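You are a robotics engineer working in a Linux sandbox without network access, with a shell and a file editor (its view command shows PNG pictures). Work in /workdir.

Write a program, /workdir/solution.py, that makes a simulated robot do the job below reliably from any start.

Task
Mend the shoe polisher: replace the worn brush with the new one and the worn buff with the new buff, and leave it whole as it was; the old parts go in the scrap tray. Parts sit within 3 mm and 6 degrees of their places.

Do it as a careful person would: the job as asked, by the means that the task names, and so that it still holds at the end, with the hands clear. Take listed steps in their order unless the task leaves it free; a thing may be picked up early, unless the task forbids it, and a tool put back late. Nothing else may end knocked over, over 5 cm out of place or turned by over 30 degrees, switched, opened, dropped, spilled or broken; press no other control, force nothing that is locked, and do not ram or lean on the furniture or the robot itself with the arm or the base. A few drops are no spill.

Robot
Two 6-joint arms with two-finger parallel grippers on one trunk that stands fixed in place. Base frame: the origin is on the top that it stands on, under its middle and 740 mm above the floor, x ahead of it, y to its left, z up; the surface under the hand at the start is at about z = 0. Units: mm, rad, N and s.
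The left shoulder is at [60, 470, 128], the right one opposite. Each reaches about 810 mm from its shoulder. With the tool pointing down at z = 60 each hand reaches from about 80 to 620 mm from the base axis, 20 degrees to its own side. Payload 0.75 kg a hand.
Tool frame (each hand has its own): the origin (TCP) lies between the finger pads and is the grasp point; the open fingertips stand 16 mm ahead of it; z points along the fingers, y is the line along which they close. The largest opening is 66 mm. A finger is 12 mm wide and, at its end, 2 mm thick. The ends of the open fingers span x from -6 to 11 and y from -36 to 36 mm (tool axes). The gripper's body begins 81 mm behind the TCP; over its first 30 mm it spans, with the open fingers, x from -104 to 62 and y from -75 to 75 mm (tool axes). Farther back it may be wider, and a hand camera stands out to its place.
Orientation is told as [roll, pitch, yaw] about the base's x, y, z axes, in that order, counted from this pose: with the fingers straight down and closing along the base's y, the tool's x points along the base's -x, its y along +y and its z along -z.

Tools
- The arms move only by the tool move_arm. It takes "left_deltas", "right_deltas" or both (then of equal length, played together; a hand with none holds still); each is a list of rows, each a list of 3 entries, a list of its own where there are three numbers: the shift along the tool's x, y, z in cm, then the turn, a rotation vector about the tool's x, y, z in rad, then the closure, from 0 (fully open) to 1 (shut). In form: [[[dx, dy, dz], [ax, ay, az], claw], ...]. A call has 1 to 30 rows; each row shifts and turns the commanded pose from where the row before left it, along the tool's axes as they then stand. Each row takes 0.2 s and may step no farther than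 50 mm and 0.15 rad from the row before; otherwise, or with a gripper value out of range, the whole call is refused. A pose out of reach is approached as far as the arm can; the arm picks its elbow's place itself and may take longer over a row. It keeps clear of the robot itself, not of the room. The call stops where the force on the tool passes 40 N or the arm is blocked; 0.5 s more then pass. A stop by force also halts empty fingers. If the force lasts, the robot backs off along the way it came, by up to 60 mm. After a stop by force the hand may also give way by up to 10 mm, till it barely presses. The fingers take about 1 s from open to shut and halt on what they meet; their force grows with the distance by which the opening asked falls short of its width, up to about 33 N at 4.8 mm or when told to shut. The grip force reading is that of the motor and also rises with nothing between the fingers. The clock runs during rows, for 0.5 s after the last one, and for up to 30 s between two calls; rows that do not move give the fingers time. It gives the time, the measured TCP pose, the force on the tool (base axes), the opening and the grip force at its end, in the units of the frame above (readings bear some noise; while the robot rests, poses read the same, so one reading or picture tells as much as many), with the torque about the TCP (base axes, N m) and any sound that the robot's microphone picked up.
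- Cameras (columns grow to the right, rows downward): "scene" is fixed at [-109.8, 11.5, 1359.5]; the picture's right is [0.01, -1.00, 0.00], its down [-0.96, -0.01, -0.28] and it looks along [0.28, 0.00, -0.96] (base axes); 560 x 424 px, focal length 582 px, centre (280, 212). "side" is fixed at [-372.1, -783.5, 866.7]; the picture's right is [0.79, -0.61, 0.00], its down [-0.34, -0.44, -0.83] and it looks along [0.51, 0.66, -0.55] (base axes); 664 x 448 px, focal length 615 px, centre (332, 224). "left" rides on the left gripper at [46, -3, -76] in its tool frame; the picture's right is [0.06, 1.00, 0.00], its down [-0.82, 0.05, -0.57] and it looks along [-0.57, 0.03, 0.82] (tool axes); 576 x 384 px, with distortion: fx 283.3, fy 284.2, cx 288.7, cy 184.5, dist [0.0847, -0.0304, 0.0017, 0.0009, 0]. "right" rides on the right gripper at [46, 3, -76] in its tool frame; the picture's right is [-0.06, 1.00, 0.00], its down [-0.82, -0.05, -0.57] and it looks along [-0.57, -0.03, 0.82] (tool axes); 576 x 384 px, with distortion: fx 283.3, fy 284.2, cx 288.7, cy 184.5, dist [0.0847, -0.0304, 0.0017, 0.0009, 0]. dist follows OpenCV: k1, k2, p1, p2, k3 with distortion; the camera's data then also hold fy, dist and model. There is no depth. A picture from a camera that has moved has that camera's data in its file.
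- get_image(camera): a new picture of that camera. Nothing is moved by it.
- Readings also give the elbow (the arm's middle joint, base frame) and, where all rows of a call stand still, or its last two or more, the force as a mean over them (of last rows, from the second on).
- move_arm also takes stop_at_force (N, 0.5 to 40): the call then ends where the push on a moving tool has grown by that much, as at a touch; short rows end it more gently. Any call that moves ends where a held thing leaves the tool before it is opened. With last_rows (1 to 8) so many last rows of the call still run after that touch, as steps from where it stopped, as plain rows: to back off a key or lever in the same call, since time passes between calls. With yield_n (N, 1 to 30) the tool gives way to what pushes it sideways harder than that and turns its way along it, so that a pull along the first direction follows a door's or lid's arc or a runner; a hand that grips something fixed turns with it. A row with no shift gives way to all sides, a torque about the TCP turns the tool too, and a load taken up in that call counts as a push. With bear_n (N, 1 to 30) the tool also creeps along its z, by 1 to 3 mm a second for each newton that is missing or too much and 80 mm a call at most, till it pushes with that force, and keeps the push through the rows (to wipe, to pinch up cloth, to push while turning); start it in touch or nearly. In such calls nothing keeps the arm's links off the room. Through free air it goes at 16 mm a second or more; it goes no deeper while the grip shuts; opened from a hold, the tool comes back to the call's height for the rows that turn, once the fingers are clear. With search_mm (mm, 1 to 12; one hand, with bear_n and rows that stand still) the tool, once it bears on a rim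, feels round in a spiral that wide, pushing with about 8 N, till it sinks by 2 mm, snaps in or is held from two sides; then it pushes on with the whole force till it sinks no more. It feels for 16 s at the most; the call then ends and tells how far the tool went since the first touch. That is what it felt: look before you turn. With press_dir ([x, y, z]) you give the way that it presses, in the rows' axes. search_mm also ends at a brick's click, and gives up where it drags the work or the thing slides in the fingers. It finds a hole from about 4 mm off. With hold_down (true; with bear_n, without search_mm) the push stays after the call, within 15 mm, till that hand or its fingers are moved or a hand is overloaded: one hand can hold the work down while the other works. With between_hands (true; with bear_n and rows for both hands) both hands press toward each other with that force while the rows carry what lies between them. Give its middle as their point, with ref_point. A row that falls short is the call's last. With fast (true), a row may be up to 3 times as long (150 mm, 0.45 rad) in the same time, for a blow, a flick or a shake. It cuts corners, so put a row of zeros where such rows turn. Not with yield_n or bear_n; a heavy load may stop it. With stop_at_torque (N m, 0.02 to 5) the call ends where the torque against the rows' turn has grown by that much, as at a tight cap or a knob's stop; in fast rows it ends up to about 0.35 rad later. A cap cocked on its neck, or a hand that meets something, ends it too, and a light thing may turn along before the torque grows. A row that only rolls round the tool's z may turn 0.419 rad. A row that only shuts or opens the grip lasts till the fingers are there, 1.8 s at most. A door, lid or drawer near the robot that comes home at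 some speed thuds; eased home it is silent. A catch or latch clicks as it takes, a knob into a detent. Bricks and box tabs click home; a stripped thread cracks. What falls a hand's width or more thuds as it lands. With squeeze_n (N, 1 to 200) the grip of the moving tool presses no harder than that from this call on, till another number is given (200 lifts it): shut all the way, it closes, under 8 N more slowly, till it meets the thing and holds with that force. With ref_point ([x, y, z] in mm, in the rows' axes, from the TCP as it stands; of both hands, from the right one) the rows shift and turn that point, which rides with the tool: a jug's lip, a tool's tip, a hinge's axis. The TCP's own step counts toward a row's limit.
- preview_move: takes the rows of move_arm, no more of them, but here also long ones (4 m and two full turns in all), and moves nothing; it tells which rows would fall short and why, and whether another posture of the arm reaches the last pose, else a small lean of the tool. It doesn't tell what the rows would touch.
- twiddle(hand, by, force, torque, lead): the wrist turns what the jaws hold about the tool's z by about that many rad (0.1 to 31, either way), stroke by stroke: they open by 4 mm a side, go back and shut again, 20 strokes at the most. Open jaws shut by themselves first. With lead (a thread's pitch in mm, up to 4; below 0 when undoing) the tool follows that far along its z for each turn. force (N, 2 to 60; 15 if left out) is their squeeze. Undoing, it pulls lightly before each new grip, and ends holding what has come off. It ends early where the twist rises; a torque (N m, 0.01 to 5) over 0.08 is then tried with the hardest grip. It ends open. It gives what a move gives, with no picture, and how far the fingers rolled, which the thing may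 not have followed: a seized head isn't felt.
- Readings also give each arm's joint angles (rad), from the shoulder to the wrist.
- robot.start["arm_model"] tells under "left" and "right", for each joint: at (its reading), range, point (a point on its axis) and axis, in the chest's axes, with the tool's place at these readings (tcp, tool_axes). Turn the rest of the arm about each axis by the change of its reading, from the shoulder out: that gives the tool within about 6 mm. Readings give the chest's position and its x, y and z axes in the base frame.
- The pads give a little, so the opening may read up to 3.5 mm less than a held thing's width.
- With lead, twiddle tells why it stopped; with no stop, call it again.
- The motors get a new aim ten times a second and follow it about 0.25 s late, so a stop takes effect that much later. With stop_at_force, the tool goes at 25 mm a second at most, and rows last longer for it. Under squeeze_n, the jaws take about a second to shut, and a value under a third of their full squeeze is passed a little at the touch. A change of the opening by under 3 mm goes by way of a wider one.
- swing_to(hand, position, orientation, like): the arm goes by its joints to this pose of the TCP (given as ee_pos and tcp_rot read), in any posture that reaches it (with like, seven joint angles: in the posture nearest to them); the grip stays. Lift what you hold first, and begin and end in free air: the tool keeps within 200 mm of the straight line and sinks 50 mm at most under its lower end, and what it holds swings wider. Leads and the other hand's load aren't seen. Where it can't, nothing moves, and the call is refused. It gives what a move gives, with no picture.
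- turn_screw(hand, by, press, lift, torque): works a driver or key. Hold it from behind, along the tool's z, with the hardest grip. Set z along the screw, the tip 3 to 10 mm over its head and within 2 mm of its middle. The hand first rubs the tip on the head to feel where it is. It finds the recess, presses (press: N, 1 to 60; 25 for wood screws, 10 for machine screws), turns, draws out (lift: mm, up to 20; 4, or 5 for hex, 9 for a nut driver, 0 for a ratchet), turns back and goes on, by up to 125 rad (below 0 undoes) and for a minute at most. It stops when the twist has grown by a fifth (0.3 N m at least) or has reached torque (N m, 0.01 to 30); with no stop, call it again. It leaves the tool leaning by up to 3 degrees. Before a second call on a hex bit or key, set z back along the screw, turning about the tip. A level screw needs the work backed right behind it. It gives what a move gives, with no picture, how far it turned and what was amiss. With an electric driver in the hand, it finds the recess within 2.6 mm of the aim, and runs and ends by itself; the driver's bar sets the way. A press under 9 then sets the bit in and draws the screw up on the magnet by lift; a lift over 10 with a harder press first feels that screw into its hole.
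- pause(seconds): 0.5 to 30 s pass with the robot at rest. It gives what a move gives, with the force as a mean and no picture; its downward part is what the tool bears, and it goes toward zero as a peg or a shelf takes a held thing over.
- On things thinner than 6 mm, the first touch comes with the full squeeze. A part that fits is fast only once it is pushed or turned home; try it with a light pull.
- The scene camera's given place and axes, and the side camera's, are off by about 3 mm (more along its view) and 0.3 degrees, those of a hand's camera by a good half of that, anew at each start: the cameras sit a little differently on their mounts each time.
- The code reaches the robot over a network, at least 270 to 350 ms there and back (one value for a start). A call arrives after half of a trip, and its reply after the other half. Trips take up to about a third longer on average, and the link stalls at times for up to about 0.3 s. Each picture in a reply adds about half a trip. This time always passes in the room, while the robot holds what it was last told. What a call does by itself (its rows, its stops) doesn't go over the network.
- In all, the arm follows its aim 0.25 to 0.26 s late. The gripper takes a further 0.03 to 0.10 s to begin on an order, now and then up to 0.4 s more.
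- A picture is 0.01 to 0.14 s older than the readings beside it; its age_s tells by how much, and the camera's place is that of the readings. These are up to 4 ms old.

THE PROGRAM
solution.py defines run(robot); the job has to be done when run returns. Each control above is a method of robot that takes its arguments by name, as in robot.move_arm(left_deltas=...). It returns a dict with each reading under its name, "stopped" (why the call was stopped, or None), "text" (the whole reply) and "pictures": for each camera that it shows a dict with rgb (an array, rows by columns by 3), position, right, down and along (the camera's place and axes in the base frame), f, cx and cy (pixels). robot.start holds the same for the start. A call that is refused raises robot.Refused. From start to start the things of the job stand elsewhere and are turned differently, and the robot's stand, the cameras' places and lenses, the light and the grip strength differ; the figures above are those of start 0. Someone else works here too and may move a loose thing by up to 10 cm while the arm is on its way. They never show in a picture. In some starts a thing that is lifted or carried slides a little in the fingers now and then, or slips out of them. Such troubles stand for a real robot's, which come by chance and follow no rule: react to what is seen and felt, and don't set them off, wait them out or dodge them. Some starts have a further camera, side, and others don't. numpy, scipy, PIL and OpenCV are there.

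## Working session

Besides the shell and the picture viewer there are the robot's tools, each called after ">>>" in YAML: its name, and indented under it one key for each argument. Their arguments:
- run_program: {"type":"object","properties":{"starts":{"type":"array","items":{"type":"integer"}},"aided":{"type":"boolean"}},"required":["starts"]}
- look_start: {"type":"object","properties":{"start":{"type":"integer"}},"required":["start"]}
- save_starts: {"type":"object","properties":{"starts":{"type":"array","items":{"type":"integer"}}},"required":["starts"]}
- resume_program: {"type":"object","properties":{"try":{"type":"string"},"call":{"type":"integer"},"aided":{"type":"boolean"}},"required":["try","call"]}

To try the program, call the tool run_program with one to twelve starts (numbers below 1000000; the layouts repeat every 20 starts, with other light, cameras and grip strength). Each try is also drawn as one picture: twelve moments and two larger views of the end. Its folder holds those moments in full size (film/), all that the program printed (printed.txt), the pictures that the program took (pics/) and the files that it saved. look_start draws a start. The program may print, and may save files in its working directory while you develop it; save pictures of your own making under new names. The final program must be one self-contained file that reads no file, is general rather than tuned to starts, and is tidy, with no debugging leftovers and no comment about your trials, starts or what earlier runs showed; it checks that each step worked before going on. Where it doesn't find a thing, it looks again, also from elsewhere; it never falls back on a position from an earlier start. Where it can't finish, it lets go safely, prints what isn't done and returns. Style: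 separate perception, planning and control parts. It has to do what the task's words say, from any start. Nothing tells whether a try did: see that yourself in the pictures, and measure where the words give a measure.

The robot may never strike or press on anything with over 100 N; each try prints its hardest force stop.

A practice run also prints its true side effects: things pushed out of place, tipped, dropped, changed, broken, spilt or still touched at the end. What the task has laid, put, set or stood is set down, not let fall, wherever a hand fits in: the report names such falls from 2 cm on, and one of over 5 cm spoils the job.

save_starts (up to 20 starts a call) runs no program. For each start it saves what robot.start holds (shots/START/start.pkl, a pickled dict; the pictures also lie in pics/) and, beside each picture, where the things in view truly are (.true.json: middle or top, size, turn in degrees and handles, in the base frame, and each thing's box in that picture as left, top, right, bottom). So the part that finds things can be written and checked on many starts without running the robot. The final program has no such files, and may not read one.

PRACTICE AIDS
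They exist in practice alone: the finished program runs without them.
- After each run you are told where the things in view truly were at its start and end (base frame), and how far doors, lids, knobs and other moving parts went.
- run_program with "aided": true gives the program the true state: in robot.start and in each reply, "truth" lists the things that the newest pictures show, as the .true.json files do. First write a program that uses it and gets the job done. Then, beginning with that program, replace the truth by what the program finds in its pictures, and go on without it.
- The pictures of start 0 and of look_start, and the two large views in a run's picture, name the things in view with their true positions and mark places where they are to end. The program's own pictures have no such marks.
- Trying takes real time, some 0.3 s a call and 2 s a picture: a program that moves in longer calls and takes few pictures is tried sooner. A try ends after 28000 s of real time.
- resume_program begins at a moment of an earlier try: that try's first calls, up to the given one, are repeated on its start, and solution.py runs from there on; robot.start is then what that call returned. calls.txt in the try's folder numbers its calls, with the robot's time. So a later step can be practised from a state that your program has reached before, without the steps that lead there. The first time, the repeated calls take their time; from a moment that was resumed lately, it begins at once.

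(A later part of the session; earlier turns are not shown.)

```bash
cd /workdir && cat src/h_plan.py src/i_control.py
```

```text
# =============================================================================
# Planning: the room
# =============================================================================
class Solid:
    """A box with three half sizes, or a drum with a radius and a half length."""

    def __init__(self, pose, half):
        self.pose, self.half = pose, np.asarray(half, float)

    def distances(self, points):
        local = np.abs(self.pose.local(points))
        if len(self.half) == 2:
            local = np.stack([np.hypot(local[..., 0], local[..., 1]), local[..., 2]], -1)
        over = local - self.half
        return np.linalg.norm(np.maximum(over, 0), axis=-1) + np.minimum(over.max(-1), 0)


def column(point, radius, height):
    return Solid(Pose([point[0], point[1], 0.0], np.eye(3)), [radius, height])


class Room:
    """What is known to stand where."""

    def __init__(self, shoulders):
        self.robot = [column([0, 0], 52, 125), Solid(Pose([-80, 0, 340], frame([-0.34, 0, 1])), [32, 260])]
        for shoulder in shoulders:
            self.robot += [column(shoulder, 115, 22), column(shoulder, 72, 170)]
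        self.polisher, self.tray, self.parts, self.clutter = None, None, [], None

    def solids(self, but=()):
        solids = list(self.robot)
        if self.polisher is not None:
            foot = self.polisher.moved(-UP * AXIS_HEIGHT)
            solids += [Solid(self.polisher, half) for half in ([51, 66], [36, 76], [24, 100.7], [16, PIN_TIP])]
            solids += [Solid(foot, [14, 61, 71]), Solid(foot, [70, 42, 58])]
        if self.tray is not None:
            for i, sign in itertools.product((1, 2), (-1, 1)):
                wall = np.where(np.arange(3) == i, 1.5, TRAY_HALF)
                solids.append(Solid(self.tray.moved(self.tray.R[:, i] * sign * (TRAY_HALF[i] - 1.5)), wall))
        for part in self.parts:
            if part not in but and not part.lost:
                solids.append(Solid(part.pose, [part.kind.radius, part.kind.half]))
            if part.cradle is not None:
                solids.append(Solid(part.cradle, [13, 50, 32]))
        return solids

    def note_clutter(self, points):
        """Keep those of the surveyed points that belong to no known thing."""
        points = points[(points[:, 2] > 12) & (points[:, 2] < 300)]
        points = points[np.min([solid.distances(points) for solid in self.solids()], 0) > 22]
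        if len(points) > 2:
            company = cKDTree(points).query(points, 3)[0][:, 2]
            self.clutter = cKDTree(points[company < 45]) if np.any(company < 45) else None

    def distances(self, points, but=()):
        """How far each point is from the nearest thing; the table does not count."""
        nearest = np.min([solid.distances(points) for solid in self.solids(but)], 0)
        if self.clutter is not None:
            nearest = np.minimum(nearest, self.clutter.query(points, distance_upper_bound=90)[0] - 12)
        return nearest

    def within_tray(self, points):
        """How far inside the tray's walls the outermost of the points is."""
        return np.min(TRAY_HALF[1:] - 3 - np.abs(self.tray.local(points)[..., 1:]))

    def floor(self, point):
        return TRAY_FLOOR if self.within_tray(point) > 0 else 0.0

    def screens(self, but=()):
        """The round things that can hide a part from a camera."""
        return [(BARE_POLISHER, self.polisher)] + [(part.kind.body, part.pose) for part in self.parts
                                                   if part not in but and not part.lost]


# =============================================================================
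# Planning: the hand
# =============================================================================
HAND_BODY = np.vstack([
    [[x, y, z] for x in np.linspace(-104, 62, 8) for y in np.linspace(-75, 75, 7) for z in (-81, -115)
     if z == -81 or abs(y) == 75 or x in (-104, 62)],
    box_corners((-104, -50), (-30, 0, 30), (-160,)), circle(45, -160, 8), circle(50, -215, 8)])
CAMERA_PLACE = np.array([46.0, 0.0, -76.0])
CAMERA_DIP = 0.607
"""The angle between the tool's z and its camera's line of sight."""
STANDOFF = 45.0
PARKING_LEANS = [(0, np.radians(40)), (150, np.radians(31))]
"""The cost of a lean of the tool at which a cap or spacer is stood on the table, and that lean."""


def finger_points(opening):
    return np.array([[x, side * (opening / 2 + y), z] for z, x0, x1, thick in FINGER_SECTIONS
                     for x in (x0, (x0 + x1) / 2, x1) for y in (0, thick) for side in (-1, 1)]) - UP


def leaning(away, pitch):
    """Tool axes that point against `away` and down by the pitch, with the camera on the low side."""
    c, s = np.cos(pitch), np.sin(pitch)
    return frame(-away * c - UP * s, away * s - UP * c)


def looking(target, away, elevation, distance):
    """The tool pose from which the camera sees the target just beyond the fingertips."""
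    R = leaning(away, elevation + CAMERA_DIP - 0.3)
    eye = target + distance * (away * np.cos(elevation) + UP * np.sin(elevation))
    return Pose(eye - R @ CAMERA_PLACE, R)


def hold_for(kind, slant):
    """The tool's pose in a part's frame, whose x points to the side from which the hand comes.

    A wheel is held by its faces, with the fingertips clear of the flange.  A cap or spacer is held
    by its rim, the tool slanted to its axis and the fingertips just short of its inner face.
    """
    if kind is WHEEL:
        return Pose([46, 0, 0], frame([-1, 0, 0], [0, 1, 0]))
    c, s = np.cos(slant), np.sin(slant)
    return Pose([16 * s - 6 * c - 2.5, 0, 16 * c + 6 * s + 1.5 - kind.half], frame([-s, 0, -c], [-c, 0, s]))


def regular(pose, tool):
    """A held part's pose, spun about its axis so that its x points to the hand."""
    return Pose(pose.p, frame(pose.axis, -tool.axis))


def both_ways(kind, pose):
    """A part's pose and, if its two ends are alike, the reversed one."""
    return [pose] if kind is CAP else [pose, pose.flipped()]


def wheel_layings(spot, away):
    """The ways to leave a wheel on a spot: their cost, its pose, the shifts in and out, its pose at rest.

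    At best the wheel's lower edge is set down and the fingers slip out from under it; else it is stood up.
    """
    for tilt_cost, tilt in ((0, 30), (40, 36), (90, 44), (600, 54)):
        c, s, _ = heading(np.radians(tilt))
        up_face, face = away * c + UP * s, UP * c - away * s
        wheel = Pose(spot + (up_face - away) * WHEEL.radius + face * WHEEL.half, frame(face, up_face))
        for cost, entry in ((0, UP * 44), (120, UP * 10 + up_face * 75)):
            yield cost + tilt_cost, wheel, entry, away * 38, Pose(spot + UP * WHEEL.half, np.eye(3))
    for roll in (0, 0.5):
        wheel = Pose(spot + UP * WHEEL.radius, frame(away)).spun(UP * roll)
        yield 2000, wheel, UP * 44, wheel.R[:, 0] * 38, wheel


def awkwardness(joints):
    """The cost of a posture with a stretched elbow or with a wrist that is straight or much turned."""
    _, _, elbow, twist, bend, roll = np.abs(joints)
    excess = np.maximum([1.0 - elbow, 0.6 - bend, bend - 1.3, roll - 2.3], 0)
    return 25 * twist + 20 * roll + excess @ [400, 600, 300, 900]


class Planner:
    """Chooses poses and routes for one arm."""

    def __init__(self, room, arm, other):
        self.room, self.arm, self.other, self.linkage = room, arm, other, arm.linkage
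        self.chosen, self.shunned = None, []

    def posture(self, pose):
        """The elbow-up joint angles for a tool pose, or None if it is out of reach."""
        linkage = self.linkage
        joints = np.array([linkage.zero[0], 0.0, 1.9, 0.0, 1.2, 0.0])
        now, then = level(linkage.true_tool(joints).p - linkage.shoulder), level(pose.p - linkage.shoulder)
        joints[0] += turn_of(turn_between(now, then)) @ linkage.axes[0]
        axes = linkage.true_tool(joints).R
        joints = linkage.joints_for(Pose(pose.p, turn_between(axes[:, 2], pose.axis) @ axes), joints)
        joints[5] += turn_of(pose.R @ linkage.true_tool(joints).R.T) @ linkage.unfold(joints)[2][5]
        joints = linkage.joints_for(pose, joints)
        if joints[4] < 0:
            joints = linkage.joints_for(pose, joints * [1, 1, 1, 1, -1, 1] + [0, 0, 0, np.pi, 0, np.pi])
        joints = (joints + np.pi) % (2 * np.pi) - np.pi
        return joints if self.reaches(joints, pose, 0.06) and joints[4] > 0.2 else None

    def within_limits(self, joints, margin):
        low, high = self.linkage.limits.T
        return np.all((joints > low + margin) & (joints < high - margin))

    def reaches(self, joints, pose, margin):
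        miss = self.linkage.true_tool(joints).step_to(pose)
        return self.within_limits(joints, margin) and joints[2] > 0.4 and np.abs(miss).max() < 0.05

    def clearances(self, poses, opening, but=(), load=None):
        """For each tool pose, the room round the hand's body, and round the fingers with their load."""
        near = finger_points(opening)
        if load is not None:
            near = np.vstack([near, load])
        points = np.array([pose.apply(np.vstack([HAND_BODY, near])) for pose in poses])
        distances = self.room.distances(points, but)
        others = cKDTree(self.other.pose.apply(np.vstack([HAND_BODY, finger_points(66)])))
        distances = np.minimum(distances, others.query(points, distance_upper_bound=90)[0] - 20)
        body = np.minimum(distances, points[..., 2])[:, :len(HAND_BODY)].min(1)
        return body, distances[:, len(HAND_BODY):].min(1), points[:, len(HAND_BODY):, 2].min(1)

    def choose(self, options, opening, but=(), load=None):
        """The best of (cost, tool poses, result) options; tight, awkward and shunned poses cost more."""
        least, best = np.inf, None
        for cost, poses, result in sorted(options, key=lambda option: option[0]):
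            if cost >= least:
                break
            body, fingers, lowest = (values.min() for values in self.clearances(poses, opening, but, load))
            cost += 8 * max(25 - body, 0) + 15 * max(10 - fingers, 0)
            cost += sum(5 * max(40 - poses[0].apart(pose), 0) for pose in self.shunned)
            if body < 3 or fingers < -1.5 or lowest < -1.5 or cost >= least:
                continue
            postures = [self.posture(pose) for pose in (poses[0], poses[-1])]
            if all(joints is not None for joints in postures) and np.ptp(postures, axis=0).max() < 1.2:
                cost += max(map(awkwardness, postures))
                if cost < least:
                    least, best, self.chosen = cost, result, poses[0]
        return best

    def shun(self):
        """Prefer other poses to the one last chosen, which did not work."""
        self.shunned += [self.chosen] if self.chosen else []

    def route(self, goal):
        """Joint angles up from where the hand is, across as low as there is room, and down to the goal."""
        arm, last = self.arm, self.posture(goal)
        if last is None:
            raise Mishap("a pose is out of reach")
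        start, least, best = arm.pose, 1e4, None
        load = None if arm.held is None else arm.hold.apply(arm.held.kind.skin)
        low = min(start.p[2], goal.p[2])
        ways = itertools.product(np.arange(low, max(low, 330) + 1, 25), (0, -50, -110, 70))
        for cost, height, bulge in sorted((0.6 * height + abs(bulge), height, bulge) for height, bulge in ways):
            if cost >= least:
                break
            rise = self.line(start, arm.joints, start.moved(UP * max(height - start.p[2], 0)))
            fall = self.line(goal, last, goal.moved(UP * max(height - goal.p[2], 0)))
            path = np.vstack([rise[:-1], self.swing(rise[-1], fall[-1], bulge), fall[-2::-1]])
            poses = [self.linkage.true_tool(joints) for joints in path]
            room = np.min(self.clearances(poses, arm.opening, [arm.held], load), 0)
            cost += np.sum(np.maximum(22 - room, 0) ** 2)
            blocked = np.any(room < min(4, room[0] - 1, room[-1] - 1))
            if cost < least and not blocked and self.within_limits(path, 0):
                least, best = cost, path[1:]
        if best is None:
            raise Mishap("there is no free route")
        return best

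    def swing(self, first, last, bulge):
        """Joint angles from first to last, the tool bulging away from the shoulder by so much."""
        shares = np.linspace(0, 1, int(np.abs((last - first) * [18, 18, 14, 11, 11, 10]).max()) + 3)[:, None]
        middle = (first + last) / 2
        pose = self.linkage.true_tool(middle)
        aside = self.linkage.joints_for(pose.moved(level(pose.p - self.linkage.shoulder) * bulge), middle)
        return first + shares * (last - first) + np.sin(np.pi * shares) * (aside - middle)

    def line(self, start, joints, goal, step=25.0):
        """Joint angles along a straight line as far as the arm reaches, beginning with the given ones."""
        span = start.step_to(goal)
        count = int(np.ceil(max(np.linalg.norm(span[:3]), 250 * np.linalg.norm(span[3:])) / step))
        path = [joints]
        for i in range(count):
            pose = start.towards(goal, (i + 1) / count)
            joints = self.linkage.joints_for(pose, path[-1])
            if not self.reaches(joints, pose, 0.02):
                break
            path.append(joints)

    def rest(self):
        """A pose in which the arm is out of the way and hides nothing."""
        return Pose([self.linkage.shoulder[0] + 230, 0.93 * self.linkage.shoulder[1], 320], TOOL_DOWN)

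    def viewpoint(self, target, distance, elevation, away=None):
        """A pose for looking at the target, if possible from the given side."""
        away = level(self.linkage.shoulder - target if away is None else away)
        options = []
        for swing, more, rise in itertools.product(np.arange(-3, 3.1, 0.4) + 0.2, (0, 40, 90), (0, 0.2, -0.25, -0.5)):
            pose = looking(target, turn(UP * swing) @ away, elevation + rise, distance + more)
            options.append((150 * abs(swing) + more + 300 * abs(rise), [pose], pose))
        return self.choose([option for option in options if option[1][0].p[2] > 60], 66)

    def survey_poses(self, end):
        """Varied poses round one end of the polisher, all well above it."""
        out = level(end.axis)
        front = np.cross(out, UP) * np.sign(np.cross(out, UP)[0])
        spots = [(0, 120, 320, -front, 90, 0), (120, 200, 230, -front, 90, 0), (30, 140, 215, -front, 60, 0),
                 (110, 140, 230, out, 40, 1), (0, 190, 205, -front, 90, 0), (-60, 220, 215, out - front, 72, 0),
                 (0, 215, 205, out, 60, 0), (10, 215, 215, out, 42, 0), (-90, 150, 215, out - 0.4 * front, 108, 0)]
        poses = []
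        for ahead, outward, z, away, pitch, sideways in spots:
            R = leaning(unit(away), np.radians(pitch))
            place = end.p + front * ahead + out * outward + UP * (z - end.p[2])
            poses.append(Pose(place, frame(R[:, 2], -front) if sideways else R))
        return [pose for pose in poses if self.choose([(0, [pose], True)], 66)]

    def grasp(self, part, mounted):
        """The tool pose for taking a part where it is."""
        kind, options = part.kind, []
        standing = abs(part.pose.axis[2]) > 0.7
        if standing:
            upright = Pose(part.pose.p, frame(part.pose.axis * np.sign(part.pose.axis[2])))
            sides = [(0, upright.spun(UP * yaw)) for yaw in np.arange(16) * np.pi / 8]
            slants = [] if kind is WHEEL else [(0, 40), (60, 30), (200, 20)]
        else:
            ways = [part.pose] if mounted and kind is not WHEEL else both_ways(kind, part.pose)
            sides = [(200 * abs(roll), Pose(way.p, frame(way.axis)).spun(UP * roll))
                     for way in ways for roll in (0, -0.25, 0.25, -0.5, 0.5)]
            slants = [(0, 60)] if kind is WHEEL else [(0, 60), (80, 70)]
        for (side_cost, side), (slant_cost, slant) in itertools.product(sides, slants):
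            tool = side * hold_for(kind, np.radians(slant))
            options.append((side_cost + slant_cost, [tool, tool.along(-STANDOFF)], tool))
        return self.choose(options, opening_for(kind), [part])

    @staticmethod
    def grasp_like(part, planned, tool):
        """The planned grasp, moved to where the part has now been seen."""
        axis = part.pose.axis * np.sign(part.pose.axis @ planned.axis)
        return Pose(part.pose.p, turn_between(planned.axis, axis)) * Pose(tool.p - planned.p, tool.R)

    def mounting(self, end):
        """The held part's hold and its pose at its seat, as seen by the hand that brings it there."""
        part, options = self.arm.held, []
        for hold, roll in itertools.product(both_ways(part.kind, self.arm.hold), (0, -0.25, 0.25, -0.5, 0.5)):
            seat = end.pose.along(part.kind.seat).spun(UP * roll)
            before = seat.along(part.kind.short_of(PIN_TIP + 13))
            options.append((200 * abs(roll), [before * hold.inverse(), seat * hold.inverse()], (hold, seat)))
        return self.choose(options, opening_for(part.kind), [part])

    def parking(self, near, bare):
        """The tool pose that sets the held part down on bare table, standing if it can."""
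        part, hold = self.arm.held, self.arm.hold
        kind = part.kind
        spots = np.array([near[0], near[1], 0.0]) + grid(260, 26)
        rims = spots[:, None] + circle(kind.radius + 12, 10)
        room = self.room.distances(rims, [part]).min(1)
        slant = angle_between(-UP, hold.axis)
        tips = [(0, -np.pi / 2)] if kind is WHEEL else [(cost, min(lean - slant, 0)) for cost, lean in PARKING_LEANS]
        options = []
        for spot, rim, free in zip(spots, rims, room):
            if free < 22 or spot[0] < 30 or not on_bench(spot) or self.room.floor(spot) > 0 or not bare(rim):
                continue
            cost = 0.4 * np.linalg.norm(spot[:2] - near[:2]) + 3 * max(70 - free, 0)
            for (tip_cost, tip), yaw in itertools.product(tips, np.arange(12) * np.pi / 6):
                pose = Pose(spot, turn(UP * yaw) @ turn([0, tip, 0]))
                tool = pose.moved(UP * kind.depth_below(pose)) * hold.inverse()
                back = tool.along(-STANDOFF).moved(UP * 10)
                crowding = 2 * max(230 - np.linalg.norm(back.along(-160).p[:2]), 0)
                options.append((cost + tip_cost + crowding, [tool, back], tool))
        return self.choose(options, opening_for(kind), [part])

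    def scrapping(self, part, hold, halves):
        """The tool pose that sets a wheel into one of the tray's halves (-1 or 1).

        With it come the shift from which the wheel is brought in, the shift by which the fingers
        slip out, and the pose in which the wheel comes to rest.
        """
        room, options = self.room, []
        others = [other for other in room.parts if other is not part and other.pose.p[2] < 60]
        for half, slot, yaw in itertools.product(halves, range(46, 85, 6), np.arange(16) * np.pi / 8):
            spot = room.tray.along(half * slot).p * [1, 1, 0] + UP * TRAY_FLOOR
            gap = min([np.linalg.norm((other.pose.p - spot)[:2]) - other.kind.radius for other in others] + [99])
            place_cost = 0.5 * np.linalg.norm(spot - self.linkage.shoulder) + 90 * abs(np.sin(yaw)) - 5 * slot
            place_cost += 30 * max(WHEEL.radius + 8 - gap, 0)
            for cost, wheel, entry, out, resting in wheel_layings(spot, turn(UP * yaw) @ room.tray.axis):
                skin = np.vstack([wheel.apply(WHEEL.skin), resting.apply(WHEEL.skin)])
                inside = room.within_tray(skin[skin[:, 2] < 36])
                for way in both_ways(WHEEL, wheel) if inside > 2 else ():
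                    tool = way * hold.inverse()
                    shifts = 0 * UP, out, out + UP * 40, entry / 2, entry + UP * 45, entry
                    options.append((place_cost + cost + 25 * max(9 - inside, 0),
                                    [tool.moved(shift) for shift in shifts], (tool, entry, out, resting)))
        return self.choose(options, 66, [part], hold.apply(WHEEL.skin))

    def way_making(self, end):
        """The least shift that takes the new wheel out of the way of the parts that come off."""
        lane = Solid(end.pose.along(190), [60, 60, 38])
        rim = end.new.pose.apply(WHEEL.skin)
        for shift in grid(60, 4):
            if lane.distances(rim + shift).min() > 0 and self.room.distances(
                    rim[rim[:, 2] > 35] + shift, [end.new]).min() > 5:
                return shift
        return np.zeros(3)


def opening_for(kind):
    return min(kind.width + 20, 66.0)


# =============================================================================
# Control
# =============================================================================
PLAY = np.array([5.4, 8.7, 8.1, 2.5, 2.0, 4.8]) * 1e-3
"""How far friction leaves each moving joint behind its aim."""


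class Arm:
    """Moves one arm by its joint angles, making up for their play and for the sag of the tool."""

    def __init__(self, robot, side):
        self.robot, self.side = robot, side
        self.linkage = Linkage(robot.start, side)
        self.closure, self.held, self.hold = 0.0, None, None
        self.aim, self.sag = tool_reading(robot.start, side), np.zeros(6)
        self._read(robot.start)

    @property
    def pose(self):
        return self.linkage.true_tool(self.joints)

    def _read(self, reply):
        self.reading = tool_reading(reply, self.side)
        angles = np.array(reply[self.side + "_joint angles"])[self.linkage.moving]
        self.joints = self.linkage.solve(self.reading, angles)
        self.opening = reply[self.side + "_grip_width"]
        self.force = np.array(reply[self.side + "_contact_force"])
        self.heard = str(reply.get("heard") or "")

    def _send(self, aims, closure=None, **options):
        """Command these tool poses in turn, then the closure; tell whether the call ran to its end."""
        rows, passed = [], [self.aim]
        for aim in aims:
            span = passed[-1].step_to(aim)
            count = int(max(np.linalg.norm(span[:3]) / 45, np.linalg.norm(span[3:]) / 0.135)) + 1
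            for _ in range(count):
                shift, spin = span.reshape(2, 3) @ passed[-1].R / count
                rows.append([(shift / 10).tolist(), spin.tolist(), self.closure])
                passed.append(passed[-1].nudged(span / count))
        if closure is not None:
            self.closure = closure
            rows.append([[0, 0, 0], [0, 0, 0], closure])
        self.aim, stopped = passed[-1], None
        while rows and not stopped:
            reply = self.robot.move_arm(**{self.side + "_deltas": rows[:30]}, **options)
            rows, stopped = rows[30:], reply["stopped"]
            self._read(reply)
        if stopped:
            self.aim = nearest_on(passed, self.reading.p) if "row's line" in stopped else self.reading
        self._follow_load()
        return not stopped

    def _follow_load(self):
        part = self.held
        if part is not None:
            part.pose = self.pose * self.hold
            if self.opening < 0.5 * part.kind.width:
                self.held, part.lost = None, True
                raise Mishap(f"the {part.name} slipped out of the fingers")

    def follow(self, path, free=True, **options):
        """Go through these joint angles; free says that nothing is touched on the way."""
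        aims, way, passed = [], np.zeros(6), self.joints
        for joints, coming in zip(path, [*path[1:], path[-1]]):
            moves = np.abs(coming - passed) > 0.001
            way, passed = np.where(moves, np.sign(coming - passed), way), np.where(moves, joints, passed)
            aims.append(self.linkage.unfold(joints + PLAY * way)[0].nudged(self.sag))
        gain = 0.95 if np.abs(path - self.joints).max() > 0.2 else 0.6
        if not self._send(aims, **options) or (free and np.linalg.norm(self.force) > 16):
            return False
        if free:
            self.sag += gain * self.reading.step_to(self.linkage.unfold(path[-1])[0])
            self.sag /= max(1, np.linalg.norm(self.sag[:3]) / 15, np.linalg.norm(self.sag[3:]) / 0.06)
        return True

    def grip(self, opening):
        """Stop pressing on whatever is touched, then move the fingers."""
        self._send([self.reading.nudged(self.sag)], float(np.clip(1 - opening / 66, 0, 1)))

    def feel_in(self, direction):
        """Press this way, feel round for a hole and push into it; tell whether one was found."""
        start = self.reading
        self._send([self.aim], bear_n=10, search_mm=3, press_dir=(direction @ self.pose.R).tolist())
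        return (self.reading.p - start.p) @ direction > 8

    def look(self):
        picture = self.robot.get_image(camera=self.side)["pictures"][self.side]
        return View(picture, self.linkage, self.joints, self.opening)


class Hand:
    """An arm with its planner: the moves from which the job is made."""

    def __init__(self, room, arm, other):
        self.arm, self.plan = arm, Planner(room, arm, other)

    def miss(self, goal):
        return self.arm.pose.apart(goal)

    def travel(self, goal):
        """Go to a pose in free air, round whatever stands between."""
        if goal is None:
            raise Mishap("no pose was found that the arm can take")
        if self.miss(goal) < 4:
            return
        path = self.plan.route(goal)
        if not (self.arm.follow(path) and self.miss(goal) < 40 and self.settle(goal, 8)):
            reached = np.abs(path - self.arm.joints).max(1).argmin()
            self.arm.follow(path[max(reached - 4, 0):reached + 1][::-1], free=False)
            raise Mishap("the arm was held up on its way")

    def view_from(self, pose):
        """A picture from this tool pose, or None if the arm cannot get there."""
        try:
            self.travel(pose)
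        except Mishap:
            return None
        return self.arm.look()

    def line(self, goal, step=20.0, limit=None, free=True):
        """Go straight; with a limit, stop where the push grows by that many newtons."""
        path = self.plan.line(self.arm.pose, self.arm.joints, goal, step)[1:]
        return len(path) == 0 or self.arm.follow(path, free, **({"stop_at_force": limit} if limit else {}))

    def settle(self, goal, tolerance):
        """Correct the pose a few times; tell whether it is then within the tolerance."""
        for _ in range(3):
            if self.miss(goal) > tolerance:
                self.line(goal)
        return self.miss(goal) <= tolerance

    def approach(self, goal, limit):
        """Go straight and exactly to a pose close to something; tell whether the way was free."""
        if not (self.line(goal.towards(self.arm.pose, 0.2), 5, limit) and self.line(goal, 4, limit)):
            return False
        return self.settle(goal, 1.0) or self.miss(goal) < 4

    def press(self, direction, force):
        """Press this way, step by step, until something snaps in or bears that force."""
        start = self.arm.pose
        for depth in np.arange(4, 20, 2):
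            self.line(start.moved(direction * depth), free=False)
            if "snap" in self.arm.heard or -self.arm.force @ direction > force:
                return

    def close_on(self, part, tool):
        """From its standoff, put the fingers round a part and shut them."""
        arm, standoff = self.arm, self.arm.pose
        if self.approach(tool, 15):
            arm.grip(0)
            if -4 < arm.opening - part.kind.width < 2:
                arm.held, arm.hold = part, arm.pose.inverse() * regular(part.pose, arm.pose)
                arm.hold.p[1] = 0.0
                return
            arm.grip(opening_for(part.kind))
        self.line(standoff, free=False)
        raise Mishap(f"the fingers did not get hold of the {part.name}")

    def let_go(self, opening=None):
        part, self.arm.held = self.arm.held, None
        self.arm.grip(opening or opening_for(part.kind))

    def withdraw(self):
        self.line(self.arm.pose.along(-STANDOFF))

    def set_down(self, tool, floor):
        """Bring the tool to about this pose, and lower it until the ground, at this height, bears the part."""
        arm, start = self.arm, self.arm.pose

        def gap(pose):
            held = pose * arm.hold
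            return held.p[2] - arm.held.kind.depth_below(held) - floor

        tool = tool.moved(-UP * gap(tool))
        self.line(tool.moved(UP * 10), 5, limit=8)
        self.line(tool.moved(-UP), 2, limit=8, free=False)
        if gap(arm.pose) > 8:
            self.line(start, free=False)
            raise Mishap(f"something lies under the {arm.held.name}")
```

```bash
cd /workdir && cat src/j_job.py; cat dev/build.sh dev/s1.py dev/brief.py
```

```text
# =============================================================================
# The job
# =============================================================================
SURE = 0.42
"""The least score of an outline that counts as a sighting."""


class Job:
    def __init__(self, robot):
        self.robot = robot
        left, right = Arm(robot, "left"), Arm(robot, "right")
        self.room = Room([left.linkage.shoulder, right.linkage.shoulder])
        self.hands = [Hand(self.room, left, right), Hand(self.room, right, left)]
        self.stands = {name: Stand(picture) for name, picture in robot.start["pictures"].items()
                       if name in ("scene", "side")}
        self.overview, self.ends = None, []
        self.to_do = ["replacing the brush", "replacing the buff"]

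    def do(self):
        self.take_stock()
        for end in self.ends:
            Repair(self, end).do()
            self.to_do.pop(0)

    def look_from(self, name):
        return View(self.robot.get_image(camera=name)["pictures"][name], self.stands[name])

    def rest(self, hand):
        hand.travel(hand.plan.rest())

    def lookouts(self):
        """Fresh pictures of the bench: from the fixed cameras first, then from the hands."""
        for name in self.stands:
            yield self.look_from(name)
        for hand in self.hands:
            side = np.sign(hand.arm.linkage.shoulder[1])
            for x, y in itertools.product((230, 390), (60, 270)):
                view = hand.view_from(hand.plan.viewpoint(np.array([x, y * side, 0.0]), 430, 1.25))
                if view is not None:
                    yield view
            self.rest(hand)

    def find_figure(self, figure, height, name):
        for view in itertools.chain([self.overview], self.lookouts()):
            fit = figure.find(view, height)
            if fit.score > 0.4:
                return fit.pose
        raise Failure(f"the {name} is nowhere to be seen")

    def take_stock(self):
        """Find the things of the job, and calibrate the arms."""
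        room = self.room
        for hand in self.hands:
            self.rest(hand)
        self.overview = self.look_from("scene")
        room.polisher = self.find_figure(POLISHER_FIGURE, AXIS_HEIGHT, "polisher")
        if room.polisher.axis[1] < 0:
            room.polisher = room.polisher.flipped()
        room.tray = self.find_figure(TRAY_FIGURE, TRAY_HALF[0], "scrap tray")
        new = {name: Part("new " + name, WHEEL, None, WHEEL_FIGURES[colour])
               for name, colour in (("brush", "brown"), ("buff", "yellow"))}
        for part in new.values():
            place_in_cradle(part, self.find_figure(part.figure, CRADLED_HEIGHT, part.name))
        self.set_up_ends(["brush", "buff"], new)

        survey = Survey()
        survey.add(self.overview)
        for shift in (0, 40):
            for hand, end in zip(self.hands, self.ends):
                if survey.support.get(hand.arm.linkage, 0) < 6:
                    self.tour(hand, end.pose.moved(AHEAD * shift), survey)
            survey.adjust()
        fit = find_polisher(survey.views[1:], room.polisher)
        if fit.score < SURE or min(survey.support.get(hand.arm.linkage, 0) for hand in self.hands) < 4:
            raise Failure("the polisher cannot be located well enough")
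        room.polisher = fit.pose
        room.tray = TRAY_FIGURE.match([self.overview], room.tray, 20, 0.1).pose
        for part in new.values():
            place_in_cradle(part, part.figure.match([self.overview], part.pose, 20, 0.2).pose)
        left, right = (rim_lightness(survey.views, fit.pose.along(side * WHEEL.seat)) for side in (1, -1))
        self.set_up_ends(["brush", "buff"] if left >= right else ["buff", "brush"], new)
        self.ends.sort(key=lambda end: end.name != "brush")
        room.note_clutter(survey.points)

    def set_up_ends(self, names, new):
        poses = self.room.polisher, self.room.polisher.flipped()
        self.ends = [End(name, pose, new[name]) for name, pose in zip(names, poses)]
        self.room.parts = [part for end in self.ends for part in (end.worn, end.spacer, end.cap, end.new)]

    def tour(self, hand, end, survey):
        for pose in hand.plan.survey_poses(end):
            view = hand.view_from(pose)
            if view is not None:
                survey.add(view)
        self.rest(hand)

    def keep_up(self):
        """See whether someone has moved the tray or a new wheel."""
        view = self.look_from("scene")
        self.room.tray = followed(view, TRAY_FIGURE, self.room.tray, 0.25)
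        for end in self.ends:
            if end.new.cradle is not None and abs(end.new.pose.p[2] - CRADLED_HEIGHT) < 3:
                place_in_cradle(end.new, followed(view, end.new.figure, end.new.pose, 0.55))
        return view

    def stand_clear(self):
        """Put down whatever is still held, and take both hands away."""
        for hand in self.hands:
            for _ in range(3):
                try:
                    if hand.arm.held is not None:
                        self.put_down(hand)
                    self.rest(hand)
                    break
                except Mishap as mishap:
                    print(f"The {hand.arm.side} hand is not yet clear: {mishap}.")
                    hand.plan.shun()
                    hand.withdraw()

    def is_bare(self, points):
        """Whether the table was seen to be free at these points."""
        view = self.overview
        seen = view.sample(view.coloured("table").astype(np.float32), view.project(points * [1, 1, 0])[None])
        return bool(view.shows(points).all() and seen.mean() > 0.8)

    def check_hold(self, arm, watcher):
        """See, with the watching arm's camera, how the part sits in the arm's fingers."""
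        part = arm.held
        fit = find_in_hand(watcher.look(), part.kind, part.pose, self.room.screens([part]))
        if fit.score > SURE:
            part.pose = regular(fit.pose, arm.pose)
            arm.hold = arm.pose.inverse() * part.pose

    def put_down(self, hand):
        """Set the held part down on a free spot of the table."""
        arm, part = hand.arm, hand.arm.held
        side = np.sign(arm.linkage.shoulder[1]) * self.room.polisher.axis
        near = self.room.polisher.p + 150 * side - 110 * AHEAD
        tool = hand.plan.parking(near, self.is_bare) or hand.plan.parking(near, lambda points: True)
        if tool is None:
            raise Mishap(f"there is no room to put the {part.name} down")
        hand.travel(tool.moved(UP * 25))
        if part.kind is not WHEEL:
            self.check_hold(arm, arm)
        hand.set_down(tool, 0.0)
        hand.let_go()
        if part.kind is not WHEEL:
            part.pose = Pose(part.pose.p * [1, 1, 0] + UP * part.kind.half, np.eye(3))
        hand.line(arm.pose.along(-STANDOFF).moved(UP * 10))


def place_in_cradle(part, pose):
    part.pose, part.cradle = pose, pose.moved(UP * (13 - pose.p[2]))


def followed(view, figure, pose, least):
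    """A thing's pose, changed only if the picture clearly shows it somewhere else."""
    evidence, area = figure.cover([view], pose, np.zeros((1, 3)))
    fit = figure.match([view], pose, 120, 0.6)
    return fit.pose if fit.score > max(evidence[0] / area + 0.06, least) else pose


class Repair:
    """The work on one end of the shaft, by the hand on that side; the other hand lends its camera."""

    def __init__(self, job, end):
        self.job, self.room, self.end = job, job.room, end
        self.hand, self.helper = job.hands if end.pose.axis[1] > 0 else job.hands[::-1]
        self.arm, self.plan = self.hand.arm, self.hand.plan

    def do(self):
        end = self.end
        self.job.rest(self.helper)
        for step, part in ((self.make_way, end.new), (self.park, end.cap), (self.park, end.spacer),
                           (self.make_way, end.new), (self.scrap, end.worn),
                           (self.mount, end.new), (self.mount, end.spacer), (self.mount, end.cap)):
            self.persist(step, part)
        self.job.rest(self.hand)

    def persist(self, step, part):
        for _ in range(6):
            try:
                return step(part)
            except Mishap as mishap:
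                print(f"Trying again: {mishap}.")
                self.plan.shun()
        raise Failure(f"the {part.name} could not be handled")

    # -- finding ------------------------------------------------------------------------------
    def sight(self, part, view):
        """The part's pose, if the view shows it at or next to where it is thought to be."""
        screens = self.room.screens([part])
        if part.figure is not None:
            fit = part.figure.match([view], part.pose, 14, 0.2)
        elif self.end.carries(part):
            fit = find_on_shaft([view], self.end, part, screens)
        else:
            fit = find_resting([view], part.kind, [part.pose], 20, screens)
        return fit.pose if fit.score > SURE else None

    def locate(self, part):
        """See where a part that was just let go has come to rest."""
        pose = self.sight(part, self.arm.look())
        if pose is None:
            self.seek(part)
        else:
            part.pose = pose

    def seek(self, part):
        """Look for a part that is not where it was thought to be."""
        part.lost, tried = True, []
        if self.seek_on_shaft(part):
            return
        for view in self.views_round(part.pose.p * [1, 1, 0]):
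            for guess in self.candidates(part, view):
                if all(np.linalg.norm(guess.p - place) > 12 for place in tried):
                    tried.append(guess.p)
                    if self.confirm(part, guess, view):
                        return
        raise Failure(f"the {part.name} is nowhere to be seen")

    def view_of(self, target, distance, elevation, away=None):
        return self.hand.view_from(self.plan.viewpoint(target, distance, elevation, away))

    def views_round(self, place):
        """Pictures of the table, from over this place outward."""
        for shift in grid(450, 170):
            if on_bench(place + shift):
                view = self.view_of(place + shift, 270, 1.2)
                if view is not None:
                    yield view

    def seek_on_shaft(self, part):
        end = self.end
        if Solid(end.pose.along(150), [30, 45]).distances(part.pose.p) > 0:
            return False
        view = self.view_of(end.pose.along(160).p, 170, 0.8, end.pose.axis)
        fit = view and find_on_shaft([view], end, part, self.room.screens([part]))
        if fit and fit.score > SURE:
            part.pose, part.lost = fit.pose, False
        return not part.lost

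    def candidates(self, part, view):
        """Poses at which the view may show a lost part."""
        room, poses = self.room, []
        if part.figure is not None:
            fit = part.figure.find(view, CRADLED_HEIGHT)
            poses += [fit.pose] if fit.score > SURE else []
        for fit in find_strays(view, part.kind, room.floor, room.screens([part])):
            if fit.score > 0.5 and room.distances(fit.pose.p[None], [part])[0] > 5:
                poses.append(fit.pose)
        return poses[:3]

    def confirm(self, part, guess, first_view):
        """Take a close look at a place where the lost part may be."""
        view = self.view_of(guess.p, 130 + 1.5 * part.kind.radius, 0.95)
        if view is None:
            return False
        if guess.p[2] == CRADLED_HEIGHT:
            fit = part.figure.match([first_view, view], guess, 20, 0.3)
            if fit.score > SURE:
                place_in_cradle(part, fit.pose)
        else:
            guesses = [guess] + resting_poses(part.kind, guess.p, self.room.floor(guess.p))
            fit = find_resting([first_view, view], part.kind, guesses, 20, self.room.screens([part]))
        if fit.score > SURE:
            part.pose, part.lost = fit.pose, False
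        return not part.lost

    # -- taking -------------------------------------------------------------------------------
    def take_hold(self, part):
        """Find the part and shut the fingers on it."""
        hand, arm = self.hand, self.arm
        if arm.held is part:
            return
        arm.grip(66)
        for _ in range(4):
            if part.lost:
                self.seek(part)
            planned, tool = part.pose, self.plan.grasp(part, self.end.carries(part))
            hand.travel(tool and tool.along(-STANDOFF))
            if part is self.end.worn and self.end.carries(part):
                break
            pose = self.sight(part, arm.look())
            if pose is None:
                part.lost = True
                continue
            shift, part.pose = np.linalg.norm(pose.p - part.pose.p), pose
            if shift < 10:
                break
        else:
            raise Mishap(f"the {part.name} keeps out of sight")
        tool = self.plan.grasp_like(part, planned, tool)
        arm.grip(opening_for(part.kind))
        hand.settle(tool.along(-STANDOFF), 3)
        hand.close_on(part, tool)

    def fetch(self, part):
        """Take the part and draw it off the shaft, or lift it from where it rests."""
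        hand, end = self.hand, self.end
        self.take_hold(part)
        if end.carries(part):
            for more in (0, 8):
                out = PIN_TIP + 7 + part.kind.half - end.place_of(part.pose)
                if out > 3:
                    hand.line(self.arm.pose.moved(end.pose.axis * (out + more)), 5, limit=30, free=False)
            if end.carries(part):
                raise Mishap(f"the {part.name} does not come off")
        elif part.pose.p[2] < 75:
            hand.line(self.arm.pose.moved(UP * (30 if part.kind is WHEEL else 20)), 8, free=False)

    # -- steps --------------------------------------------------------------------------------
    def make_way(self, part):
        """Slide the new wheel aside in its cradle if it stands in the way of the parts that come off."""
        self.job.keep_up()
        if np.linalg.norm(self.plan.way_making(self.end)) < 6:
            return
        self.take_hold(part)
        shift = self.plan.way_making(self.end)
        if np.any(shift):
            self.hand.line(self.arm.pose.moved(shift + 3 * unit(shift)), 4, limit=20, free=False)
        self.hand.let_go()
        place_in_cradle(part, Pose(part.pose.p, frame(level(part.pose.axis))))
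        self.hand.withdraw()

    def park(self, part):
        self.fetch(part)
        self.job.put_down(self.hand)
        self.locate(part)

    def scrap(self, part):
        """Lay the worn wheel in the tray."""
        hand, arm, room = self.hand, self.arm, self.room
        self.fetch(part)
        tray = None
        while tray is not room.tray:
            tray = room.tray
            plan = self.plan.scrapping(part, arm.hold, self.tray_halves())
            plan = plan or self.plan.scrapping(part, arm.hold, (-1, 1))
            if plan is None:
                raise Mishap("there is no room in the tray")
            tool, entry, out, resting = plan
            hand.travel(tool.moved(entry))
            self.job.keep_up()
        hand.settle(tool.moved(entry), 2.0)
        hand.set_down(tool, TRAY_FLOOR)
        hand.let_go(66)
        part.pose = resting
        hand.line(arm.pose.moved(out), 6, free=False)
        hand.line(arm.pose.along(-20).moved(UP * 35))
        self.locate(part)
        if room.within_tray(part.pose.p) < 25:
            raise Mishap(f"the {part.name} is not in the tray")

    def tray_halves(self):
        """The halves of the tray that this hand may fill and still leave the other hand one that it can use."""
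        waiting = [end.worn for end in self.job.ends if end is not self.end and end.carries(end.worn)]
        hold = hold_for(WHEEL, 0).inverse()
        return [half for half in (-1, 1) if all(self.helper.plan.scrapping(worn, hold, [-half]) for worn in waiting)]

    def mount(self, part):
        """Slide the part onto the shaft and push it home."""
        hand, arm, end, kind = self.hand, self.arm, self.end, part.kind
        if kind is WHEEL:
            self.job.keep_up()
            watch = end.pose.along(PIN_TIP + 14).p
            self.helper.travel(self.helper.plan.viewpoint(watch, 375, 0.61, -end.pose.axis - 0.25 * AHEAD))
        self.fetch(part)
        plan = self.plan.mounting(end)
        if plan is None:
            self.job.put_down(hand)
            raise Mishap(f"the {part.name} is badly held")
        arm.hold, seat = plan
        before = seat.along(kind.short_of(PIN_TIP + 13))
        hand.travel(before.moved(UP * 15) * arm.hold.inverse())
        for aside in PROBES:
            self.job.check_hold(arm, self.helper.arm if kind is WHEEL else arm)
            offset = seat.R @ np.append(aside, 0)
            hand.settle(before.moved(offset) * arm.hold.inverse(), 1.5)
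            if self.push_home(part, seat.moved(offset)):
                break
            hand.line(before * arm.hold.inverse(), 5, free=False)
        else:
            raise Mishap(f"the {part.name} does not go onto the shaft")
        hand.let_go()
        part.pose = end.pose.along(end.place_of(part.pose))
        hand.withdraw()
        pose = self.sight(part, arm.look())
        if pose is None or end.place_of(pose) > kind.seat + (1.5 if kind is CAP else 6):
            raise Mishap(f"the {part.name} is not in its place")
        self.job.rest(self.helper)

    def push_home(self, part, seat):
        """Bring the held part over the pin and to its seat; tell whether it got there."""
        hand, arm, kind = self.hand, self.arm, part.kind
        tool = seat * arm.hold.inverse()

        def short():
            return self.end.place_of(part.pose) - kind.seat

        def push(aim, limit):
            hand.line(tool.moved(seat.axis * aim), 3, limit, free=False)

        gate = kind.short_of(PIN_TIP if kind is CAP else SHOULDER)
        if not hand.approach(tool.moved(seat.axis * (gate + 3.5)), 12):
            return False
        push(4 if kind is CAP else -2, 12)
        while kind is WHEEL and short() > 10 and arm.feel_in(-seat.axis):
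            pass
        if short() > gate - 5:
            return False
        if kind is CAP:
            hand.press(-seat.axis, 22)
            return True
        if short() > 2:
            push(-2, 18)
        return short() < 3.5


PROBES = [(0, 0), (0, 0), (1.5, 0), (-1.5, 0), (0, 1.5), (0, -1.5)]


def run(robot):
    job = Job(robot)
    try:
        job.do()
    except (Failure, Mishap, robot.Refused) as trouble:
        print(f"Not done: {' and '.join(job.to_do)}, because {trouble}.")
    job.stand_clear()
#!/bin/bash
# build.sh [dev] : concatenate src into solution.py (with the tracing tail if "dev")
cd /workdir; cat src/*.py > solution.py; [ "$1" = dev ] && cat dev/tail.py $2 >> solution.py; python3 -m py_compile solution.py && wc -l solution.py


def truth_of(job, name):
    job.look_from('scene')
    for t in LOG[-1][2]['truth']:
        if t['name'] == name and 'centre' in t: return t
def scenario(robot):
    job = Job(robot); job.take_stock(); rep = Repair(job, job.ends[0]); end = rep.end; hand, arm = rep.hand, rep.arm
    part = end.worn; spot = np.array([245., 330, 0]); dummy = Part('x', WHEEL, Pose(spot + UP * 18, np.eye(3))); job.room.parts.append(dummy)
    rep.park(end.cap); rep.park(end.spacer); rep.fetch(end.worn); job.room.parts.remove(dummy)
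    job.room.parts = [p for p in job.room.parts]
    opts = []
    for yaw in np.arange(16) * np.pi / 8:
        for cost, wheel, entry, out, resting in wheel_layings(spot, heading(yaw)):
            for way in both_ways(WHEEL, wheel):
                tool = way * arm.hold.inverse()
                opts.append((cost, [tool, tool.moved(out), tool.moved(entry)], (tool, entry, out, resting)))
    tool, entry, out, resting = hand.plan.choose(opts, 66, [part], arm.hold.apply(WHEEL.skin))
    hand.travel(tool.moved(entry)); hand.set_down(tool, 0); hand.let_go(66); part.pose = resting
    hand.line(arm.pose.moved(out), 6, free=False); hand.line(arm.pose.along(-20).moved(UP * 35)); job.rest(hand); part.pose = Pose(truth_of(job, part.name)['centre'], np.eye(3))
    say('LAID', len(LOG) - 1)
    def attempt(name, make, opening):
        c = part.pose.p; opts = []
        for yaw in np.arange(16) * np.pi / 8:
            for tool in make(c, heading(yaw)): opts.append((0, [tool, tool.along(-50)], (tool, yaw)))
        tool, yaw = hand.plan.choose(opts, opening, [part])
        arm.grip(opening); hand.travel(tool.along(-60)); v = arm.look()
        part.pose = find_resting([v], WHEEL, [part.pose], 20, job.room.screens([part])).pose
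        tool = tool.moved(part.pose.p - c); hand.settle(tool.along(-45), 2)
        ok = hand.approach(tool.along(-12), 10); say(name, 'pre', ok, tool.local(arm.pose.p))
        ok = hand.line(tool, 2, 6, free=False); say(name, 'in', ok, tool.local(arm.pose.p), arm.force); arm.look()
        arm.grip(0); say(name, 'closed', arm.opening, tool.local(arm.pose.p)); arm.look()
        z0 = arm.pose
        hand.line(arm.pose.moved(UP * 25), 3, free=False); r = robot.pause(seconds=3); arm._read(r); say(name, 'lifted', arm.opening); arm.look(); job.look_from('side')
        t = truth_of(job, part.name); say('   truth', t and (t['centre'], t['tilt'], t['foot_top_z']))
        hand.line(z0, 3, 8, free=False); arm.grip(opening); hand.withdraw(); job.rest(hand)
        t = truth_of(job, part.name); part.pose = Pose(t['centre'], np.eye(3))
    def bore(c, d):
        for s in (1, -1):
            R = frame(-UP, np.cross(d, UP) * s)
            yield Pose(c + d * 30 + UP * (18 + 16 - 3) - R[:, 0] * 2.5, R)
    def chord(c, d):
        R = frame(-UP, d); yield Pose(c + d * 53 + UP * 2, R)
    def corner(c, d):
        z = unit(-d - UP)
        for s in (1, -1):
            yield Pose(c + d * 54 + UP * 18 + z * 6, frame(z, np.cross(d, UP) * s))
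    def corner2(c, d):
        z = unit(-d * 0.64 - UP * 0.77)
        for s in (1, -1):
            yield Pose(c + d * 54 + UP * 18 + z * 1 - d * 1, frame(z, np.cross(d, UP) * s))
    for name, make, opening in (('corner', corner, 64), ('chord', chord, 66), ('corner2', corner2, 60), ('bore', bore, 56)):
        try: attempt(name, make, opening)
        except Exception: say(traceback.format_exc())
_run = scenario
# brief.py RUNNO [start ...] : noteworthy lines of the traces
import sys,glob,re
for d in sorted(glob.glob(f'/workdir/runs/{sys.argv[1]}_start*'),key=lambda d:int(d.split('start')[1])):
    if sys.argv[2:] and d.split('start')[1] not in sys.argv[2:]: continue
    print('==',d.split('/')[-1]); step=''
    for l in open(d+'/trace.txt'):
        l=l.rstrip(); s=l.strip(); show=False
        if re.match(r'#\d+ (make_way|park|scrap|mount)',l): step=l; continue
        m=re.search(r'fit (\d\.\d+)',s)
        if s.startswith(('!!','strays','confirm','pushed False','Trace','File')) or 'seek' in s: show=True
        elif s.startswith(('shaft','hand','rest','polisher')) and m:
            dd=[float(x) for x in re.search(r'd\[([^\]]*)\]',s).group(1).split()]; ang=float(re.search(r'([\d.]+)deg',s).group(1))
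            show=float(m.group(1))<0.55 or (max(map(abs,dd))>(9 if s.startswith(('rest','pol')) else 3)) or ang>6
        elif s.startswith('figure') and m and step: show=float(m.group(1))<0.6
        elif s.startswith('way') and not s.startswith('way [0. 0. 0.]'): show=True
        elif s.startswith('#') and ('lim' in s):
            ex=s[s.index(' w ')+3:]
            show=('stopped' in ex and not ('FORCE' in ex and ('lim 8' in s or 'lim 12' in s))) or ('[' in ex and 'stopped' not in ex and not re.search(r"\['heard: (pop|snap)'\]",ex))
        elif s.startswith('set_down'): show=abs(float(re.search(r'gap (-?[\d.]+)',s).group(1)))>4
        elif s.startswith('closed'): show=max(abs(float(x)) for x in re.search(r'miss \[([^\]]*)\]',s).group(1).split())>2.5
        if show:
            if step and step!='-': print(step); step='-'
            print('   ',s[:230])
```

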